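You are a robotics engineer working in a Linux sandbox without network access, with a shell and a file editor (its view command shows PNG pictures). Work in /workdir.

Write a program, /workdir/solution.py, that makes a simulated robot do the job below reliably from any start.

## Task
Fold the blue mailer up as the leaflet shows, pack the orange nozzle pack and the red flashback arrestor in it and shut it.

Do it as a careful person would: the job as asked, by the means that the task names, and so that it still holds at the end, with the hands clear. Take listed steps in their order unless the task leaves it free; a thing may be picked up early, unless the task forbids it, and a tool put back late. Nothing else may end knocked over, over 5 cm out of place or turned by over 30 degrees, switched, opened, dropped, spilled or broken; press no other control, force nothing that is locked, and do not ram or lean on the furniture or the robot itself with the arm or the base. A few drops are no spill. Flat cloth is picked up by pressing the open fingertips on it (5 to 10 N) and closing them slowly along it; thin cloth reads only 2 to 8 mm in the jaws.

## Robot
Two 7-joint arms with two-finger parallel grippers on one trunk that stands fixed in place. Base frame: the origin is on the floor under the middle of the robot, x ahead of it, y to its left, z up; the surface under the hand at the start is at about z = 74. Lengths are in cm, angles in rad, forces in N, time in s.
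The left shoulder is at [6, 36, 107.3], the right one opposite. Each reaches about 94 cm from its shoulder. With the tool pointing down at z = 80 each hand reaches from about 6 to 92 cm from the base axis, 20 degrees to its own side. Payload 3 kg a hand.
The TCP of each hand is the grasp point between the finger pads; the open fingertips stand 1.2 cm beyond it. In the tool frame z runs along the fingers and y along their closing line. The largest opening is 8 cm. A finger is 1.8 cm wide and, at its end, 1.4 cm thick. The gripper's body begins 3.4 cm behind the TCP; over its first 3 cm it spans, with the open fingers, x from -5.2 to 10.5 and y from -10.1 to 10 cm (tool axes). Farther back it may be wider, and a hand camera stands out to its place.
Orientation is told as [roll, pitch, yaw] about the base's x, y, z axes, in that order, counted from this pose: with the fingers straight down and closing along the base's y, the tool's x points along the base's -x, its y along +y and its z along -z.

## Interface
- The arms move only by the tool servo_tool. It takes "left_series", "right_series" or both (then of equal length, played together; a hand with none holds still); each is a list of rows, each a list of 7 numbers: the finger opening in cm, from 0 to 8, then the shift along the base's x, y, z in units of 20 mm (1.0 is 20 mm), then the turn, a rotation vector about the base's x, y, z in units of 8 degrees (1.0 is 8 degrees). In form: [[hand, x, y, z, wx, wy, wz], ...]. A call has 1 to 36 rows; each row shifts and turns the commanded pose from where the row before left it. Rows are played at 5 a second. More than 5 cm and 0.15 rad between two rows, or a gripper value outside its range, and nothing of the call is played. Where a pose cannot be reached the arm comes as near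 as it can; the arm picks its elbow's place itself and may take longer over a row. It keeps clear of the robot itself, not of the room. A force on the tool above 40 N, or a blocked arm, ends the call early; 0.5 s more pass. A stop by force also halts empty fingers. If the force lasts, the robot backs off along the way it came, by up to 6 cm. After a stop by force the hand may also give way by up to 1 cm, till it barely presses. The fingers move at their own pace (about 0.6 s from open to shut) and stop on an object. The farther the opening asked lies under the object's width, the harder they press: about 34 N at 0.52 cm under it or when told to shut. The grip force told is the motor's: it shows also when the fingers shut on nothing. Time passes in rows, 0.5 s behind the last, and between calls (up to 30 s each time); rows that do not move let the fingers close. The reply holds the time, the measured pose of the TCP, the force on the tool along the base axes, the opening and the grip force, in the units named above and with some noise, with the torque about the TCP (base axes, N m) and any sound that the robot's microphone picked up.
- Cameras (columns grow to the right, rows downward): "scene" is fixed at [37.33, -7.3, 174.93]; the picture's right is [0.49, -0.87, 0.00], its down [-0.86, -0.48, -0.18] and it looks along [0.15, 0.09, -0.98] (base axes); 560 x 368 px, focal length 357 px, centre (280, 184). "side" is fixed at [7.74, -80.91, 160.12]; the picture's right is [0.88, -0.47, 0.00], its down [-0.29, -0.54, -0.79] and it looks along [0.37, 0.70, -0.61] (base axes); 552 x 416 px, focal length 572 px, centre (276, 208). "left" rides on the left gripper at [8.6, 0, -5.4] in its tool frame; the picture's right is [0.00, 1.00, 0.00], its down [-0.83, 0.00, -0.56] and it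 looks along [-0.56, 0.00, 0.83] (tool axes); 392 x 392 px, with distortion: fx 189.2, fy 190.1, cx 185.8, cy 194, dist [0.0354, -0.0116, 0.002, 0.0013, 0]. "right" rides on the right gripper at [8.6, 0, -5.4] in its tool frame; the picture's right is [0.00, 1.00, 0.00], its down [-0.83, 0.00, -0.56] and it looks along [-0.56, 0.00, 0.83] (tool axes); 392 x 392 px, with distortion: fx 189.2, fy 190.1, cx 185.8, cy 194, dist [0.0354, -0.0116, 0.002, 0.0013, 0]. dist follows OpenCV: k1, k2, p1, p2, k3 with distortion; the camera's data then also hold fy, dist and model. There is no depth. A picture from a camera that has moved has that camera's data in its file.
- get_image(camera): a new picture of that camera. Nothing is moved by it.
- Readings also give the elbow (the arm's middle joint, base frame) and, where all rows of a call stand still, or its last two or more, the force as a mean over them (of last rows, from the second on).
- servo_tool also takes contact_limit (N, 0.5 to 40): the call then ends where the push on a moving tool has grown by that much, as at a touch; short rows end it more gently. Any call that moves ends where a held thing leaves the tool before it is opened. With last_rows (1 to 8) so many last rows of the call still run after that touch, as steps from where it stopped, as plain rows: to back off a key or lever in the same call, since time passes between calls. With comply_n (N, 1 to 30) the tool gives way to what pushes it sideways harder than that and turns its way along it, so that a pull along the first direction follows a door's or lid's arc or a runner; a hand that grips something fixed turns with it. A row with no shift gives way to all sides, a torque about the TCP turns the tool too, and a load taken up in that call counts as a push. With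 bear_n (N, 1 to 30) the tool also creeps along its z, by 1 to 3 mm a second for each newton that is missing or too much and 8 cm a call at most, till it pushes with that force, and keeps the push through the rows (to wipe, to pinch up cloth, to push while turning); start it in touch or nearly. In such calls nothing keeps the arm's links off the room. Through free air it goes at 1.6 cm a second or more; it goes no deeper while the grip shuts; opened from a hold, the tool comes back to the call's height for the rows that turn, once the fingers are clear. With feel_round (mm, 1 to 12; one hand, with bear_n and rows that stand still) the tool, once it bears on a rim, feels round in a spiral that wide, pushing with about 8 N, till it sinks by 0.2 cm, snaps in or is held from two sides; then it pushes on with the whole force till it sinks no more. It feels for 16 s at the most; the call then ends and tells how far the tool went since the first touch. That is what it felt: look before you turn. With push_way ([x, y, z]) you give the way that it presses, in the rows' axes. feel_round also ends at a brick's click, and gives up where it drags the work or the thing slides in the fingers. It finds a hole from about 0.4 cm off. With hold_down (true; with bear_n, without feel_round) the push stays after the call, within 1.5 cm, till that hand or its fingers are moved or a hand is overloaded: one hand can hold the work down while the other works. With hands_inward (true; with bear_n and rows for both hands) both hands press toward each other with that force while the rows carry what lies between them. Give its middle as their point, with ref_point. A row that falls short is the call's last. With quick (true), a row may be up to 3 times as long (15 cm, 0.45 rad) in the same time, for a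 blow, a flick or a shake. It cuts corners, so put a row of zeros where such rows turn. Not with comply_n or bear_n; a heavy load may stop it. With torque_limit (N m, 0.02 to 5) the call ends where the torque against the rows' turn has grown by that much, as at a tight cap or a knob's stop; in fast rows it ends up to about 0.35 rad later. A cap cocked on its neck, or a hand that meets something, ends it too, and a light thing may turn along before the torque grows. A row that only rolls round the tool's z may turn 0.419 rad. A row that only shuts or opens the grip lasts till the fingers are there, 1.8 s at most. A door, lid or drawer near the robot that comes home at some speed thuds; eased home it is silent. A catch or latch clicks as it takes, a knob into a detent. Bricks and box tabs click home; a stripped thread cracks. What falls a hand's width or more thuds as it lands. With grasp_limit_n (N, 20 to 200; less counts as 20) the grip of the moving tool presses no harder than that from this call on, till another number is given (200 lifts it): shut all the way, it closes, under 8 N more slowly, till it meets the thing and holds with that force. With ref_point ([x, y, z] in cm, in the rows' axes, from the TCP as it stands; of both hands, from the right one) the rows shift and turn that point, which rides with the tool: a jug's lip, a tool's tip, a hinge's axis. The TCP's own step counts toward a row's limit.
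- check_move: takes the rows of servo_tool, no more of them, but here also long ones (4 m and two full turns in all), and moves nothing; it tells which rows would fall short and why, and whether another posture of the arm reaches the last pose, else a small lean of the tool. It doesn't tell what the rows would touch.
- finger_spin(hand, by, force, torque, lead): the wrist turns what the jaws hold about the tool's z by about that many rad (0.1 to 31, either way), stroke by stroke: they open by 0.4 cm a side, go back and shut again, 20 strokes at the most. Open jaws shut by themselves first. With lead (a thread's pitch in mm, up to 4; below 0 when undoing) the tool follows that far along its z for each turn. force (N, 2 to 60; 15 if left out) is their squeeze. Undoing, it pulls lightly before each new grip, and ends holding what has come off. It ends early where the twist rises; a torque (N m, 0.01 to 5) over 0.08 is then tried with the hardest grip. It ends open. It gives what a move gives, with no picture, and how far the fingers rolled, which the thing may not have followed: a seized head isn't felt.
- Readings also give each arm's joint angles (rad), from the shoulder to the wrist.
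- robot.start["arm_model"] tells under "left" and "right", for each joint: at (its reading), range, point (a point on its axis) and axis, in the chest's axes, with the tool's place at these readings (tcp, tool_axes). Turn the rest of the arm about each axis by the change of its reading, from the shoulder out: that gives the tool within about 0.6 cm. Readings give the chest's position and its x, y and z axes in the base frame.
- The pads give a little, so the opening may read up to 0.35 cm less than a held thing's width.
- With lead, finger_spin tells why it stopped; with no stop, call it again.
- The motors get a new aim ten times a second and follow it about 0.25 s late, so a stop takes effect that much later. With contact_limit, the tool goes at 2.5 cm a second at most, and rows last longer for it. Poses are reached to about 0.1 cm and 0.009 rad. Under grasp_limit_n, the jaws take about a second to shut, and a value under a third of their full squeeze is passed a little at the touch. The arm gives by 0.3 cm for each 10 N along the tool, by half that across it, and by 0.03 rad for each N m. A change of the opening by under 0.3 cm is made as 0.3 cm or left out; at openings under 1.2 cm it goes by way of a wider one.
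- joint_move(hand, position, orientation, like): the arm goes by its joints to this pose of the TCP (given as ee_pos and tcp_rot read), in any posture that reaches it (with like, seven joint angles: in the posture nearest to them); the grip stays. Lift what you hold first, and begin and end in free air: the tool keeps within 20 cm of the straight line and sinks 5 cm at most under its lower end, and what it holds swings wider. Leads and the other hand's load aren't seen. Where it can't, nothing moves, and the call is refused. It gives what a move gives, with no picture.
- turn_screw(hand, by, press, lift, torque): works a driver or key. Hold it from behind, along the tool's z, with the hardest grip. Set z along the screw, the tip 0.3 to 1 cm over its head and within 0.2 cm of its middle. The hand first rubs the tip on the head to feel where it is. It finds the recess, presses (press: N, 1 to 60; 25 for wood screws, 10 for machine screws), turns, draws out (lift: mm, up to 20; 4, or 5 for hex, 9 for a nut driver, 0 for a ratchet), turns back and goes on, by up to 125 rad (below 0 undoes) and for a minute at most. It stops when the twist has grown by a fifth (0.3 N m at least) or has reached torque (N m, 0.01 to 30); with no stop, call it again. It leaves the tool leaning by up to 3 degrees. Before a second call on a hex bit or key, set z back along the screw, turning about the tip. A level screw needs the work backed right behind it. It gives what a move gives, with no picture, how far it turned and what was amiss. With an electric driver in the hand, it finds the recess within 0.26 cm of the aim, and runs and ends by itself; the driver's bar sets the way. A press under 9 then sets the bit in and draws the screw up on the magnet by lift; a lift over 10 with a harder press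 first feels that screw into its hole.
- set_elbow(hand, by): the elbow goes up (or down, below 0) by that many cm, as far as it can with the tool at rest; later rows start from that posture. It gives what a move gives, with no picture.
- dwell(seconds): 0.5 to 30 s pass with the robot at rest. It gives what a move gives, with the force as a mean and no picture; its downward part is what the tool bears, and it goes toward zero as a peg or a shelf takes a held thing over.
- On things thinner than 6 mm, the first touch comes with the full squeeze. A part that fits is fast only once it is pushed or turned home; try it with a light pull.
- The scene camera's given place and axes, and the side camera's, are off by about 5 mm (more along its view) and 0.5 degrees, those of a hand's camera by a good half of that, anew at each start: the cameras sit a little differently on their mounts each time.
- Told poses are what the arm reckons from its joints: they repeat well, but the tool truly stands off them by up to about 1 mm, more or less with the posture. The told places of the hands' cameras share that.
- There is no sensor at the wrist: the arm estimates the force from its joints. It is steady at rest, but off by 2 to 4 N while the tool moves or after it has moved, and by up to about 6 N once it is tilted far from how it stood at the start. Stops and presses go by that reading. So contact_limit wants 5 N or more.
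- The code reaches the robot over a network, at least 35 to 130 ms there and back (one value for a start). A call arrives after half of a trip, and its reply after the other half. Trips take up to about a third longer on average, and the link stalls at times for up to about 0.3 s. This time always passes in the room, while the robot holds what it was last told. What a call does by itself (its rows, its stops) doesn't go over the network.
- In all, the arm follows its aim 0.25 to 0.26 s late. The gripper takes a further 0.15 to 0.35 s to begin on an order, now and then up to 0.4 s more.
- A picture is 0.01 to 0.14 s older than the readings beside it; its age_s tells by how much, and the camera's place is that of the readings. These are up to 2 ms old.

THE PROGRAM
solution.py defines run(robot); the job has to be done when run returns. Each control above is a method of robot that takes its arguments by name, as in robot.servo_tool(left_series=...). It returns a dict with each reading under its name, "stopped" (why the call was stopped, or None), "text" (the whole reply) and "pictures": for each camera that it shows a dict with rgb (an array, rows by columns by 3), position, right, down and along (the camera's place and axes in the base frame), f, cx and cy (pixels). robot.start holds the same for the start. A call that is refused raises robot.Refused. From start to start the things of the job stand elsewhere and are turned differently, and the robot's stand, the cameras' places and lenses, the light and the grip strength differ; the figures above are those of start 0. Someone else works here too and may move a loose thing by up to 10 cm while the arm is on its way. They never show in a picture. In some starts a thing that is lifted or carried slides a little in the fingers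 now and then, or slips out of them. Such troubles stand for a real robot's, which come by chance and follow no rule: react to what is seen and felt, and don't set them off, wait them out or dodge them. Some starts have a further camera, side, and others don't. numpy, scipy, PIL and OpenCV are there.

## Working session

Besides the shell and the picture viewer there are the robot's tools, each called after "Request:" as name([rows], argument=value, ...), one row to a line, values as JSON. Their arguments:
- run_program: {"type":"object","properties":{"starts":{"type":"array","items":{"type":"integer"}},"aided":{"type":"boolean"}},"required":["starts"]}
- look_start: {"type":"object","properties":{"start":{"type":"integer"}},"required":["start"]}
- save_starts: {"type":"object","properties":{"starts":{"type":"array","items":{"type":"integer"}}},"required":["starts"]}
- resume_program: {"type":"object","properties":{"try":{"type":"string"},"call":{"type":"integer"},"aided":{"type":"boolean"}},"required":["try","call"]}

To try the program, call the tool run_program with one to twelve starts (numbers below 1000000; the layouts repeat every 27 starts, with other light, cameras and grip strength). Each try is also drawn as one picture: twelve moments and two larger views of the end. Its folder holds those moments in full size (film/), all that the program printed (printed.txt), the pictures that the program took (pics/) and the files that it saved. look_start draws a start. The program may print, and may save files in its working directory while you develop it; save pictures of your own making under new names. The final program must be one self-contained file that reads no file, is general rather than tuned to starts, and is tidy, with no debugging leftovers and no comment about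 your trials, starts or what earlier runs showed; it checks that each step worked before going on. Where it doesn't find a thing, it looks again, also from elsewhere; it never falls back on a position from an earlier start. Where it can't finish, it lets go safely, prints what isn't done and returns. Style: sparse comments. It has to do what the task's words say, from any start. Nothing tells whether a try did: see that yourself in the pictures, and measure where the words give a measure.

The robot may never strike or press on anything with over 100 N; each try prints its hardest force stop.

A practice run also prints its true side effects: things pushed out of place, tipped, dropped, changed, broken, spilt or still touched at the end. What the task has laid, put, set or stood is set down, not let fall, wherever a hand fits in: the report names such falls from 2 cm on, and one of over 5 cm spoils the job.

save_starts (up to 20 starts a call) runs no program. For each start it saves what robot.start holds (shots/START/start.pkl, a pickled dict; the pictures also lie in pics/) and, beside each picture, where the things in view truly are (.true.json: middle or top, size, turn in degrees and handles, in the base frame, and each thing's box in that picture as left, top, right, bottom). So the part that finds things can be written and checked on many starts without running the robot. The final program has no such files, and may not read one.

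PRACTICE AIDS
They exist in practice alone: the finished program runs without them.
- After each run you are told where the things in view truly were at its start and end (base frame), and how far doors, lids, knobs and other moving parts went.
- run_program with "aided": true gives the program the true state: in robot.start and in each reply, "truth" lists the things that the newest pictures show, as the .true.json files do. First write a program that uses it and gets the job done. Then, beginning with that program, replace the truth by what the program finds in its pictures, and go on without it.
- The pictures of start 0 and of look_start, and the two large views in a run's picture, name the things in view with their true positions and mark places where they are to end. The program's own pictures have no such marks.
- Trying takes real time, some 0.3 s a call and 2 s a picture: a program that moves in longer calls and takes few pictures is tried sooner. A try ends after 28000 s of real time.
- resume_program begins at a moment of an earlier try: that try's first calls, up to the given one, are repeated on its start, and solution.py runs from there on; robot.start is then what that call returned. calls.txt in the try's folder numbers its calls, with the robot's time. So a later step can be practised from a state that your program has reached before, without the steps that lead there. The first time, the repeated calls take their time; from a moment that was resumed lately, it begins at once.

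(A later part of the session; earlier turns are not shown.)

```bash
cd /workdir; ls; ls dev; wc -l dev/*.py; cat dev/mk.sh; cat dev/rig.py
```

```text
__pycache__
dev
pics
runs
shots
solution.py
start0
tr.py
viz
cam.py
chk.py
dbg.py
dbg_old.py
dry.py
e1.py
e2.py
e3.py
e4.py
e5.py
e6.py
e7.py
e8.py
geo.py
job.py
job_old.py
kin.py
lib.py
lv.py
m.py
mk.sh
mm
pe.py
res.py
rig.py
sb.py
scan.py
see.py
sim.py
t.py
v.py
view.py
x1.py
x2.py
    17 dev/cam.py
    28 dev/chk.py
    79 dev/dbg.py
    79 dev/dbg_old.py
    59 dev/dry.py
    24 dev/e1.py
    37 dev/e2.py
    23 dev/e3.py
    26 dev/e4.py
    14 dev/e5.py
    22 dev/e6.py
    19 dev/e7.py
    29 dev/e8.py
   110 dev/geo.py
   463 dev/job.py
   463 dev/job_old.py
    25 dev/kin.py
    90 dev/lib.py
    13 dev/lv.py
    13 dev/m.py
    28 dev/pe.py
    18 dev/res.py
   148 dev/rig.py
    12 dev/sb.py
    23 dev/scan.py
   289 dev/see.py
   125 dev/sim.py
     4 dev/t.py
    18 dev/v.py
    40 dev/view.py
    15 dev/x1.py
     9 dev/x2.py
  2362 total
#!/bin/sh
cd /workdir; cat dev/rig.py dev/see.py dev/job.py dev/dbg.py $2 > solution.py
printf "def run(robot):\n    debug(robot,'''%s'''.split(';'))\n" "$1" >> solution.py
import re
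from collections import namedtuple

import numpy as np
import cv2
from scipy.ndimage import map_coordinates
from scipy.spatial.transform import Rotation

DEG = np.pi / 180
TABLE = 74.0
LEFT, RIGHT = 1, -1
SIDES = (LEFT, RIGHT)
HAND = {LEFT: 'left', RIGHT: 'right'}
DOWN = np.diag([-1.0, 1.0, -1.0])


class Trouble(Exception):
    pass


def vec(*a):
    return np.array(a, float)


def turn(axis, deg):
    return Rotation.from_rotvec(np.eye(3)['xyz'.index(axis)] * deg * DEG).as_matrix()


def cos(deg):
    return np.cos(deg * DEG)


def sin(deg):
    return np.sin(deg * DEG)


def steps(a, b, size):
    return np.linspace(a, b, int(np.ceil(abs(b - a) / size - 1e-6)) + 1)


def upright(s=0, out=0.0, back=0.0):
    """Jaws along y, camera toward the robot; leaning out to side s and back to the robot."""
    return turn('x', -s * out) @ turn('y', -back) @ DOWN


def sideways(s, out):
    """Jaws along x, camera on top; leaning out to side s."""
    return turn('x', -s * out) @ turn('z', 90 * s) @ DOWN


def tip(R, opening, way):
    """Offset from the TCP of the fingertip corner (or edge) that leads along `way`."""
    pts = np.array([[x, y, 1.22] for x in (-0.9, 0.9) for y in (-opening / 2 - 1.43, opening / 2 + 1.43)]) @ R.T
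    lead = pts @ way
    return pts[lead > lead.max() - 0.01].mean(0)


class Rig:
    """Moves the hands through (position, rotation, opening) waypoints given in the mailer's frame."""

    def __init__(self, robot):
        self.robot = robot
        self.reading = robot.start
        self.origin, self.axes = vec(50, 0, TABLE), np.eye(3)
        self.aim = {s: self.measured(s) for s in SIDES}
        self.carrying = False
        self.opening = {s: float(np.clip(self.width(s), 0, 8)) for s in SIDES}

    def measured(self, s):
        r, h = self.reading, HAND[s]
        return vec(*r[h + '_ee_pos']), Rotation.from_euler('xyz', r[h + '_tcp_rot']).as_matrix() @ DOWN

    def local(self, pose):
        return self.axes.T @ (pose[0] - self.origin), self.axes.T @ pose[1]

    def pose(self, s):
        return self.local(self.measured(s))

    def target(self, s):
        return self.local(self.aim[s])

    def width(self, s):
        return self.reading[HAND[s] + '_grip_width']

    def trim(self, *sides):
        """Counts further moves from where the hands truly are, which cancels their standing error."""
        self.aim.update({s: self.measured(s) for s in sides})

    def settle(self, s, p, R, posture):
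        """Brings the arm to the posture nearest to `posture` that gives this pose in the base frame."""
        try:
            self.reading = self.robot.joint_move(hand=HAND[s], position=p.tolist(), like=posture,
                                                 orientation=Rotation.from_matrix(R @ DOWN).as_euler('xyz').tolist())
            self.trim(s)
        except self.robot.Refused as e:
            print('REFUSED', e)

    def wait(self, seconds):
        self.reading = self.robot.dwell(seconds=seconds)

    def move(self, paths, step=2.5, swing=7.0, rest=0, tries=4, **options):
        """Plays the hands' paths together; `step` (cm) and `swing` (degrees) limit each row."""
        paths = {s: p if isinstance(p, list) else [p] for s, p in paths.items()}
        now = {s: (*self.aim[s], self.opening[s]) for s in paths}
        rows, reached = {s: [] for s in paths}, {s: [] for s in paths}
        for i in range(max(map(len, paths.values()))):
            legs = {}
            for s, path in paths.items():
                p, R, g = (*path[min(i, len(path) - 1)], None, None)[:3]
                p = now[s][0] if p is None else self.origin + self.axes @ p
                R = now[s][1] if R is None else self.axes @ R
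                legs[s] = (p - now[s][0], Rotation.from_matrix(R @ now[s][1].T).as_rotvec(), now[s][2] if g is None else g)
            n = max(max(np.linalg.norm(d) / step, np.linalg.norm(w) / DEG / swing) for d, w, _ in legs.values())
            n = max(1, int(np.ceil(n - 1e-6)))
            for s, (d, w, g) in legs.items():
                for _ in range(n):
                    now[s] = (now[s][0] + d / n, Rotation.from_rotvec(w / n).as_matrix() @ now[s][1], float(g))
                    rows[s].append([float(x) for x in (g, *(d / n / 2), *(w / n / DEG / 8))])
                    reached[s].append(now[s])
        for s in paths:
            rows[s] += [[now[s][2]] + [0.0] * 6] * rest
            reached[s] += [now[s]] * rest
        total = len(rows[s])
        for a in range(0, total, 36):
            self.reading = self.robot.servo_tool(**{HAND[s] + '_series': rows[s][a:a + 36] for s in paths}, **options)
            for s in paths:
                *self.aim[s], self.opening[s] = reached[s][min(a + 36, total) - 1]
            why = self.reading['stopped']
            if 'out of reach' in self.reading['text']:
                self.trim(*paths)
                raise Trouble('a pose was out of reach')
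            if not why:
                continue
            still = {s: self.target(s) for s in SIDES if s not in paths}
            self.trim(*SIDES)
            if 'contact_limit' in options and 'passed its limit' not in why:
                return True
            row = re.search(r'row (\d+)', why)
            jolted = any(HAND[s] + ' hand' in why for s in still)
            brushed = 'left the tool' in why and not self.carrying
            if not (tries and row and (jolted or brushed)):
                raise Trouble(why)
            if still:
                self.move(still, step=0.3, rest=1, tries=0)
            left_over = {s: [(*self.local(w[:2]), w[2]) for w in reached[s][a + max(int(row[1]) - 2, 0):]] for s in paths}
            return self.move(left_over, step, swing, 0, tries - 1, **options)
        return False
```

```bash
cd /workdir; cat dev/job.py
```

```text
SW = {1: 0.3, -1: 0.3}
TW = [60, 80, 52]
FW = [11, -5.5, 44]
BK = [30, 65, 6, 3]


class Job:
    def __init__(self, robot):
        self.rig = Rig(robot)
        self.ang = {}

    def park(self, *sides):
        """Takes the hands up to where their cameras overlook the mailer, with the elbows turned out."""
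        rig = self.rig
        places = {s: (vec(58, rig.origin[1] + 22 * s, 101), upright(s, 10, -15)) for s in sides or SIDES}
        rig.move({s: (*rig.local(place), 8) for s, place in places.items()}, step=4)
        for s, place in places.items():
            rig.settle(s, *place, [SW[s] * s, 0.5, -SW[s] * s, 2.0, 0, 1.0, 0])

    def hover(self, s, x, y, R, z=0.3, opening=8, above=12):
        """Brings the fingertips just over the place where they are to hold the card down."""
        p = vec(x, y, z + 0.5) - tip(R, opening, vec(0, 0, -1))
        self.rig.move({s: [(p + vec(0, 0, above), R, opening), (p,)]}, step=4, rest=1)
        self.rig.trim(s)
        self.spot = p

    def press(self, s):
        self.rig.move({s: (self.spot - vec(0, 0, 1.1),)}, step=0.3, rest=1)

    def lift_off(self, s, by=12):
        p = self.rig.target(s)[0]
        self.rig.move({s: [(p + vec(0, 0, 1.5),), (p + vec(0, 0, by),)]}, step=3)

    def land(self, s, p):
        """Brings the fingertip to just over the table."""
        rig = self.rig
        rig.move({s: (p + vec(0, 0, 0.6),)}, step=1, rest=1)
        rig.trim(s)
        for height in (0.25, 0.09):
            rig.move({s: (p + vec(0, 0, height),)}, step=0.08, rest=1)
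            self.mark('height %.2f' % (rig.pose(s)[0][2] - p[2]))
            rig.trim(s)
        return 0.07

    def prime_back_wall(self):
        """Lifts the lid by the rear edge of its left wing, so that a finger fits under it."""
        rig = self.rig
        R = turn('z', 25) @ sideways(LEFT, 35)
        corner = tip(R, 0, vec(-0.95, -0.3, -1))
        def at(a, push, lift=0.0):
            r = 17.0 - push
            return vec(HALF_X + r * cos(a), 10.4, lift + r * sin(a) + PIVOT * sin(a)) - corner, R, 0
        rig.move({LEFT: [(at(0, -1, 14)[0] + vec(-4, 6, 0), R, 0), at(0, -1, 3)]}, step=4)
        dz = self.land(LEFT, at(0, -0.7)[0])
        rig.move({LEFT: at(0, 0.6, dz)}, step=0.2)
        self.mark('B push')
        rig.move({LEFT: [at(a, 0.6, dz) for a in steps(2, 56, 4)]}, step=1.2)
        self.mark('B 56')
        rig.move({LEFT: [at(a, 0.6, dz) for a in steps(52, 40, 4)] + [at(36, -1.2), (at(36, -1.5)[0] + vec(0, 9, 3),)]}, step=1.5)
        self.mark('B rest')
        self.park(LEFT)
        self.snap('primed')

    def wing_pose(self, s, wall, lid, tilt=0.0):
        """Hand on the lid's wing, for these angles of the back wall to the floor, and of lid and floor to the table."""
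        along = lambda a: vec(cos(a), 0, sin(a))
        p = vec(-HALF_X, 12.6 * s, PIVOT) + 2 * HALF_X * along(tilt) + WALL * along(wall + tilt) + 7.3 * along(lid)
        return p, turn('y', 90 - lid) @ sideways(s, 55)

    def crease_back_wall(self, goal=164):
        rig = self.rig
        R = turn('y', 20) @ sideways(LEFT, 50)
        rig.move({LEFT: [(vec(16.5, 21, 9), R, 8), (vec(16.8, 18, 3.6),)]})
        rig.move({LEFT: (vec(16.8, 14.6, 3.6),)}, step=0.5)
        self.mark('B under')
        path = []
        for a in steps(20, 68, 6):
            outside = vec(0, np.interp(a, (26, 60), (2, 0)), 0)
            path.append((self.wing_pose(LEFT, a - 3, a + 3)[0] + outside, R, np.interp(a, (20, 68), (8, 1.5))))
        rig.move({LEFT: path}, step=0.8)
        self.mark('B scoop')
        rig.move({LEFT: (None, None, 0)}, rest=3)
        self.mark('B grip')
        lid = lambda b: min(b + 6, 95)
        rig.move({LEFT: [self.wing_pose(LEFT, b, lid(b)) for b in steps(65, 135, 6)]}, step=1.2)
        self.mark('B 135')
        rig.move({LEFT: self.wing_pose(LEFT, goal, 95)}, step=0.3, rest=1)
        self.mark('B over')
        rig.wait(8)
        rig.move({LEFT: [self.wing_pose(LEFT, b, np.interp(b, (83, goal), (60, 95))) for b in steps(goal, 83, 6)]}, step=1.2)
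        self.mark('B back')

    def prime_front_wall(self):
        """Holds the front wall flat and tilts the floor up by the lid, which sets the crease between them."""
        rig = self.rig
        self.lift_off(RIGHT, 2)
        self.hover(RIGHT, -8.6, -2, upright(back=22), above=1.5)
        self.press(RIGHT)
        self.mark('F held')
        at = lambda a: self.wing_pose(LEFT, 83, min(60 + a, 80), a)
        rig.move({LEFT: [at(a) for a in steps(0, 62, 5)]}, step=1.5, rest=3)
        self.mark('F tilt')
        rig.wait(4)
        rig.move({LEFT: [at(a) for a in steps(62, 32, 5)]}, step=1.5)
        self.lift_off(RIGHT, 4)
        rig.move({LEFT: [at(a) for a in steps(32, 0, 5)]}, step=1.0)
        self.mark('F down')
        self.lift_off(RIGHT, 8)
        rig.move({LEFT: (None, None, 3)}, rest=3)
        p, R = rig.target(LEFT)
        rig.move({LEFT: (p - 7 * R[:, 2],)})
        self.mark('B free')

    def calibrate(self):
        rig = self.rig
        self.park()
        self.look('cal0')
        rig.move({s: (vec(6, 24 * s, 27), sideways(-s, -5), 8) for s in SIDES}, step=4, rest=1)
        self.look('cal1')
        self.park()

    def back_wall(self):
        self.look()
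        self.hover(RIGHT, -4.2, 0, upright(back=22))
        self.press(RIGHT)
        self.prime_back_wall()
        self.crease_back_wall()
        self.prime_front_wall()
        self.park()
        self.mark('parked')

    def front_wall(self, goal=150):
        rig = self.rig
        self.look()
        self.hover(LEFT, 0.8, FW[0], upright(back=-5))
        self.press(LEFT)
        R = turn('y', -25) @ sideways(RIGHT, FW[2])
        def at(a, r=5.0):
            inward = vec(sin(a), 0, cos(a))
            return vec(-HALF_X - r * cos(a), FW[1], PIVOT + r * sin(a)) - 0.15 * inward - tip(R, 0, vec(1, 0, -0.6)), R, 0
        p = at(13, 7)[0]
        rig.move({RIGHT: [(p + vec(1, 0, 11), R, 0), (p + vec(0, 0, 4),), (p,)]}, step=3, rest=1)
        rig.trim(RIGHT)
        self.mark('F under')
        rig.move({RIGHT: [at(a, np.interp(a, (16, 30, 60), (5.6, 5.4, 5.0))) for a in steps(16, 70, 8)]}, step=0.5)
        self.mark('F 70')
        rig.move({RIGHT: [at(a) for a in steps(78, 134, 8)]}, step=1)
        self.mark('F 134')
        rig.move({RIGHT: at(goal)}, step=0.3, rest=1)
        self.mark('F over')
        rig.wait(8)
        rig.move({RIGHT: [at(a) for a in steps(goal, 70, 8)] + [(at(70)[0] + vec(-1, -3, 6),)]}, step=1.2)
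        self.mark('F free')
        self.lift_off(LEFT)
        self.park()
        self.mark('parked')

    def ear_pose(self, s, end, a):
        """One finger behind the front (end -1) or back (end 1) ear of side s at its angle a; from 90 on, the other backs the wall."""
        R = sideways(s, np.interp(a, (-20, 40), (66, 60)))
        r = np.interp(a, (0, 20, 90, 130), (5.75, 4.4, 3.8, 3.0))
        wall = HALF_X + np.interp(a, (90, 150), (0.4 if end < 0 else 0.2, 0.1))
        face = wall - r * sin(a) + 0.15 * cos(a)
        pad = face + 1.43 * np.interp(a, (80, 110), (1, 0))
        backing = wall + np.interp(a, (90, 150), (0.9, 0.15))
        opening = np.interp(a, (50, 80), (0, 1)) * max(backing - pad, 0)
        y = 9.5 + r * cos(a) + 0.15 * sin(a) - np.interp(a, (0, 20), (1.1, 0))
        return vec(end * (pad + opening / 2), s * (y + 1.51), np.interp(a, (-20, 40), (3.7, 3.3))), R, opening

    def ear(self, s, end, goal=165):
        rig = self.rig
        at = lambda a: self.ear_pose(s, end, a)
        first = -46 if end > 0 else -10
        p, R, _ = at(first)
        p = p + vec(end, 0, 0)
        rig.move({s: [(p + vec(0, 7 * s, 8), R, 0), (p + vec(0, 3.5 * s, 1.5),), (p,)]}, step=3, rest=1)
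        rig.trim(s)
        self.mark('E behind')
        rig.move({s: [at(a) for a in steps(first, goal, 10)]}, step=0.6, rest=2)
        self.mark('E over')
        rig.wait(3)
        rig.move({s: [at(a) for a in steps(goal, 80, 10)] + [(at(80)[0] + vec(0, 3 * s, 0),), (at(80)[0] + vec(0, 8 * s, 2.5),)]}, step=1)
        self.mark('E free')

    def ears(self, s):
        self.look()
        self.hover(-s, 0, -s * 19, sideways(-s, 30))
        self.press(-s)
        self.ear(s, -1)
        self.ear(s, 1)
        self.lift_off(-s)
        self.park()
        self.mark('parked')

    @staticmethod
    def on_side(outer, curl, along, off=0.15):
        """(y, z) of a point `off` under the inner wall, for the outer wall's angle and the inner wall's angle to it."""
        u = lambda a: vec(cos(a), sin(a))
        return vec(HALF_Y, PIVOT) + WALL * u(outer) + 0.7 * u(outer + curl / 2) + along * u(outer + curl) + off * u(outer + curl - 90)

    @staticmethod
    def inner_finger(s, point, out=0.0, opening=0.0, pad=0.0):
        """Pose that puts the inner fingertip's back edge (pad 0) or its pad's edge (pad 1) at `point` of side s."""
        R = upright(s, out)
        return vec(0, s * point[0], point[1]) - R @ vec(0, -s * (opening / 2 + 1.43 * (1 - pad)), 1.22), R, opening

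    def pinch_front(self, s):
        """Holds the mailer by the top of its front wall."""
        rig = self.rig
        R, p = sideways(s, 44), vec(-HALF_X - 0.15, 5.3 * s, 6.1)
        rig.move({s: [(p + vec(-0.5, 5 * s, 12), R, 4.5), (p + vec(-0.5, 0, 3),)]}, step=4, rest=1)
        rig.trim(s)
        rig.move({s: [(p + vec(-0.5, 0, 0),), (p, None, 2.5)]}, step=0.8)
        rig.move({s: (None, None, 0)}, rest=4)
        self.mark('pinched %.2f' % rig.width(s))

    def let_go(self, s):
        self.rig.move({s: (None, None, 3)}, rest=4)
        self.lift_off(s)

    def roll_side(self, s):
        """The other hand tips the mailer, so that a finger fits under side s; this then raises it and rolls it over the ears."""
        rig = self.rig
        rho = 3.0
        at = lambda o, c, along, out: self.inner_finger(s, self.on_side(o, c, along), out)
        held, edge = rig.target(-s), vec(0, -s * HALF_Y, 0)
        tipped = lambda a: (edge + turn('x', s * a) @ (held[0] - edge), turn('x', s * a) @ held[1])
        p, R, _ = self.inner_finger(s, (24.3, 4.0), 30)
        rig.move({s: [(p + vec(0, 0, 12), R, 0), (p + vec(0, 0, 1),), (p,)]}, step=4)
        rig.trim(s)
        rig.move({-s: tipped(12)}, swing=2, rest=1)
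        self.mark('S tipped')
        rig.move({s: self.inner_finger(s, (21.5, 4.0), 30)}, step=0.5)
        self.mark('S under')
        rising = lambda o: at(o, 0.4 * o - 3, np.interp(o, (8, 40), (5.5, rho)), 33)
        rig.move({s: [rising(o) for o in (21, 24, 27, 30)], -s: [tipped(a) for a in (9, 6, 3, 0)]}, step=0.5)
        self.mark('S level')
        rig.move({s: [rising(o) for o in steps(36, 48, 6)]}, step=0.6)
        self.mark('S 48')
        rig.move({s: [at(o, np.interp(o, (48, 80, 92), (16, 20, 50)), rho, 33) for o in steps(54, 92, 6)]}, step=0.8)
        self.mark('S 90')
        def backed(c):
            out = np.interp(c, (90, 170), (33, 0))
            point = self.on_side(92, c, rho)
            return self.inner_finger(s, point, out, (HALF_Y + np.interp(c, (50, 90), (1.0, 0.1)) - point[0]) / cos(out), 1)
        rig.move({s: [backed(c) for c in steps(60, 137, 7)]}, step=0.4)
        self.mark('S 137')
        def astride(opening, out):
            R = upright(s, out)
            return vec(0, s * (HALF_Y + 0.17), 2.9) - R @ vec(0, s * opening / 2, 1.22), R, opening
        rig.move({s: [astride(3.6, 5), astride(2.8, 0), astride(2.3, 0)]}, step=0.3, rest=1)
        self.mark('S 160')
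        # The tabs drag on the floor; rocking the pinch lifts them along to their slots.
        rig.move({s: [astride(1.95, 4), astride(1.6, 8), astride(1.25, 12)]}, step=0.3, swing=2, rest=2)
        self.mark('S rock')
        rig.move({s: (None, None, 0)}, rest=3)
        for _ in range(3):
            rig.move({s: astride(1, 0)[:2]}, swing=2, rest=2)
            self.mark('S pinch %.2f' % rig.width(s))
            if rig.width(s) < 1.1:
                break
            rig.move({s: astride(1.25, 12)[:2]}, swing=2, rest=2)
        rig.move({s: (None, None, 3)}, rest=4)
        rig.move({s: [(vec(0, s * 9.4, 9),), (vec(0, s * 9.4, 9), None, 0)]}, rest=3)
        rig.trim(s)
        rig.move({s: [(vec(0, s * 9.3, 8.2),), (vec(0, s * 9.3, 7.05),)]}, step=0.2, rest=2)
        self.mark('S pressed')
        self.lift_off(s)

    def side(self, s):
        self.look()
        self.pinch_front(-s)
        self.roll_side(s)
        self.let_go(-s)
        self.park()
        self.mark('parked')

    @staticmethod
    def on_lid(lid, p, R=None, opening=None):
        """Carries a pose that is given for an upright lid over to a lid at this angle to the table."""
        Q = turn('y', 90 - lid)
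        return LID_HINGE + Q @ (p - LID_HINGE), None if R is None else Q @ R, opening

    def wing_grip(self, s, lid, a=0.0, back=0.0, opening=None):
        Q, hinge = turn('z', s * a), vec(HALF_X, s * LID_Y, 13.0)
        R = Q @ sideways(-s, -TW[0])
        return self.on_lid(lid, hinge + Q @ vec(0, 3.9 * s, 0) - back * R[:, 2], R, opening)

    def tuck_grip(self, s, lid, a=0.0, back=0.0, opening=None):
        Q = turn('y', -a)
        R = Q @ sideways(s, 62)
        return self.on_lid(lid, LID_HINGE + vec(0, 6.2 * s, LID) + Q @ vec(0, 0, 4.2) - back * R[:, 2], R, opening)

    @staticmethod
    def sweep(a):
        """A fingertip behind a flap at angle a, the other backing the lid: TCP behind the lid, beyond the crease, opening."""
        r = np.interp(a, (20, 90, 130), (4.4, 3.8, 3.0))
        pad = -r * sin(a) + 0.15 * cos(a) + 1.43 * np.interp(a, (80, 110), (1, 0))
        opening = np.interp(a, (50, 80), (0, 1)) * max(np.interp(a, (80, 120), (0.5, 0.15)) - pad, 0)
        return pad + opening / 2, r * cos(a) + 0.15 * sin(a) + 1.36, opening

    def wing_sweep(self, s, lid, a):
        behind, beyond, opening = self.sweep(a)
        return self.on_lid(lid, vec(HALF_X + behind, s * (LID_Y + beyond), 13.6), sideways(-s, -80), opening)

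    def grip(self, s, pose, opening=5):
        rig = self.rig
        p, R, _ = pose(back=6)
        rig.move({s: [(p + vec(0, 3 * s, 4), R, opening), (p,)]}, step=4, rest=1)
        rig.trim(s)
        rig.move({s: pose()}, step=1.5)
        rig.move({s: (None, None, 0)}, rest=4)
        self.mark('grip %.2f' % rig.width(s))

    def fold_tuck(self, s, lid, goal=108):
        rig = self.rig
        self.grip(s, lambda **k: self.tuck_grip(s, lid, **k), 4)
        rig.move({s: [self.tuck_grip(s, lid, a) for a in steps(0, goal, 6)]}, step=1.2, rest=1)
        self.mark('T over')
        rig.wait(3)
        rig.move({s: [self.tuck_grip(s, lid, a) for a in steps(goal, 60, 7)]})
        rig.move({s: (None, None, 3)}, rest=3)
        rig.move({s: [self.tuck_grip(s, lid, 60, 6), self.tuck_grip(s, lid, 20, 10)]})
        self.mark('T free')

    def fold_wing(self, s, lid, goal=84):
        """Twists the gripped wing to set its crease, then squeezes it flat on the lid, and keeps that hold."""
        rig = self.rig
        rig.move({s: [self.wing_grip(s, lid, a) for a in steps(0, goal, 6)]}, step=1.2, rest=1)
        self.mark('W twisted')
        rig.wait(3)
        rig.move({s: [self.wing_grip(s, lid, a) for a in steps(goal, 45, 7)]})
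        rig.move({s: (None, None, 3)}, rest=3)
        p, R, _ = self.wing_sweep(s, lid, 15)
        rig.move({s: [self.wing_grip(s, lid, 45, 5.5), (p + vec(-1, 5 * s, 0), R, 0), (p + vec(0, 3 * s, 0),), (p,)]}, rest=1)
        rig.trim(s)
        self.mark('W behind')
        rig.move({s: [self.wing_sweep(s, lid, a) for a in steps(15, 160, 10)]}, step=0.6, rest=2)
        self.mark('W over')
        rig.move({s: (self.wing_sweep(s, lid, 172)[0], None, 0)}, rest=4)
        self.mark('W shut %.2f' % rig.width(s))

    def free_wing(self, s, lid):
        p, R, _ = self.wing_sweep(s, 90, 172)
        path = [(vec(HALF_X + 0.15 + 0.06 * g - g / 2, p[1], p[2]), R, g) for g in steps(1.4, 7.4, 0.6)]
        self.rig.move({s: [self.on_lid(lid, *w) for w in path + [(path[-1][0] + vec(0, 7 * s, 0),)]]}, step=1)
        self.mark('W free')

    def flaps(self):
        rig = self.rig
        self.look()
        lid = 89 + self.ang['Lid']
        self.grip(RIGHT, lambda **k: self.wing_grip(RIGHT, lid, **k))
        self.fold_tuck(LEFT, lid)
        self.grip(LEFT, lambda **k: self.wing_grip(LEFT, lid, **k), 4)
        self.fold_wing(LEFT, lid)
        self.fold_wing(RIGHT, lid)
        rig.move({s: [self.wing_sweep(s, a, 172)[:2] for a in steps(lid, 116, 6)] for s in SIDES}, step=1, rest=2)
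        self.mark('L over')
        rig.wait(3)
        rig.move({s: [self.wing_sweep(s, a, 172)[:2] for a in steps(116, 92, 6)] for s in SIDES}, step=1)
        for s in SIDES:
            self.free_wing(s, 92)
        self.park()
        self.mark('parked')

    def pack(self, name, s, width):
        rig = self.rig
        p, yaw = self.find(name)
        for height in (12, 5):
            R = turn('z', yaw) @ upright()
            rig.move({s: (p + vec(0, 0, height), R, 8)}, step=4, rest=1)
            p, yaw = self.find(name, s)
        R = turn('z', yaw) @ upright()
        rig.move({s: (p + vec(0, 0, 5), R)}, rest=1)
        rig.trim(s)
        rig.move({s: (p + vec(0, 0, 1.6),)}, step=1)
        rig.move({s: (None, None, 0)}, rest=6, grasp_limit_n=30)
        self.mark('took %.2f' % rig.width(s))
        R, spot = upright(s, -13), vec(0.4, 3.5 * s, 2.45)
        rig.move({s: [(p + vec(0, 0, 11),), (vec(-0.5, 23 * s, 12), upright()), (spot + vec(0, 0, 7.5), R)]}, step=2, rest=1)
        rig.trim(s)
        rig.move({s: (spot,)}, step=1, rest=1)
        self.mark('down %.2f' % rig.width(s))
        rig.move({s: (None, None, width + 1)}, rest=4, grasp_limit_n=200)
        rig.move({s: (spot + vec(0, 0, 10),)})
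        self.park(s)
        self.mark('parked')

    def items(self):
        self.look()
        self.pack('orange nozzle pack', LEFT, 4.2)
        self.pack('red flashback arrestor', RIGHT, 2.2)

    @staticmethod
    def lid_point(lid, along, tuck=0.0, down=0.0):
        """Point on the outer face of the lid, or `down` its tuck flap."""
        u = lambda a: vec(cos(a), 0, sin(a))
        return LID_HINGE + along * u(lid) + down * u(lid + tuck) + 0.15 * u(lid + tuck - 90)

    def astride_lid(self, s, lid, opening, tilt=None):
        """The rear fingertip on the lid, the front one before the tuck flap."""
        tilt = max(152 - lid, -8) if tilt is None else tilt
        R = turn('y', tilt) @ sideways(s, 15)
        return self.lid_point(lid, 5.8) + vec(0, -BK[3] * s, 0) - vec(cos(tilt), 0, -sin(tilt)) * opening / 2 - R @ vec(-0.9, 0, 1.22), R, opening

    def lower_lid(self, s=LEFT):
        rig = self.rig
        self.look()
        R = upright(s, 0, -5)
        at = lambda a: (self.lid_point(a, np.interp(a, (90, 150), (10.8, 9))) - R @ vec(0.9, 0, 1.22), R, 0)
        p = at(72)[0]
        rig.move({s: [(p + vec(1.5, 6 * s, 10), R, 0), (p + vec(1.5, 0, 5),), (p,)]}, step=3, rest=1)
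        rig.trim(s)
        self.mark('L behind')
        for a, b in ((78, 100), (100, 120), (120, 140), (140, 160)):
            rig.move({s: [at(a) for a in steps(a, b, 5)]}, step=0.8)
            self.mark('L %d' % b)
        rig.wait(4)
        rig.move({s: [at(a) for a in steps(160, 110, 6)]}, step=1)
        self.lift_off(s, 8)
        self.park()
        self.mark('parked')

    def back_up(self, s):
        """Sets a fingertip behind the back wall, so that the mailer cannot slide away."""
        rig = self.rig
        R = turn('z', -s * BK[0]) @ sideways(s, BK[1])
        p = vec(HALF_X + 0.2, BK[2] * s, 4.8) - tip(R, 0, vec(-1, 0, 0))
        rig.move({s: [(p + vec(1.5, 12 * s, 10), R, 0), (p + vec(1.5, 4 * s, 1),), (p + vec(1, 0, 0),)]}, step=3, rest=1)
        rig.trim(s)
        rig.move({s: (p,)}, step=0.3)
        self.mark('backed')

    def shut(self, s=LEFT):
        rig = self.rig
        self.look()
        self.back_up(-s)
        at = lambda a, opening=8, tilt=None: self.astride_lid(s, a, opening, tilt)
        p, R, _ = at(122, 8, 26)
        rig.move({s: [(p - 9 * R[:, 2] + vec(-4, 5 * s, 0), R, 8), (p - 3 * R[:, 2],)]}, step=3, rest=1)
        rig.trim(s)
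        self.mark('L behind')
        rig.move({s: [at(a, 8, 26) for a in steps(122, 145, 4)] + [at(145, 8, a) for a in steps(26, 7, 3)]}, step=0.5)
        self.mark('L astride')
        rig.move({s: [at(145, g) for g in steps(7.65, 5.55, 0.35)]}, rest=3)
        self.mark('T folded')
        rig.move({s: [at(a, 5.55) for a in steps(145, 160, 2)]}, rest=1)
        self.mark('T in')
        rig.move({s: [at(160, g) for g in steps(5.9, 8, 0.35)]}, rest=2)
        self.mark('T let go')
        rig.move({s: [at(a) for a in steps(160, 183, 2)]}, rest=3)
        self.mark('L down')
        print(rig.reading['left_wrist_force'])
        self.lift_off(s, 8)
        p = rig.target(-s)[0]
        rig.move({-s: [(p + vec(1.5, 0, 0),), (p + vec(1.5, -8 * s, 4),)]})
        self.park()
        self.mark('parked')
```

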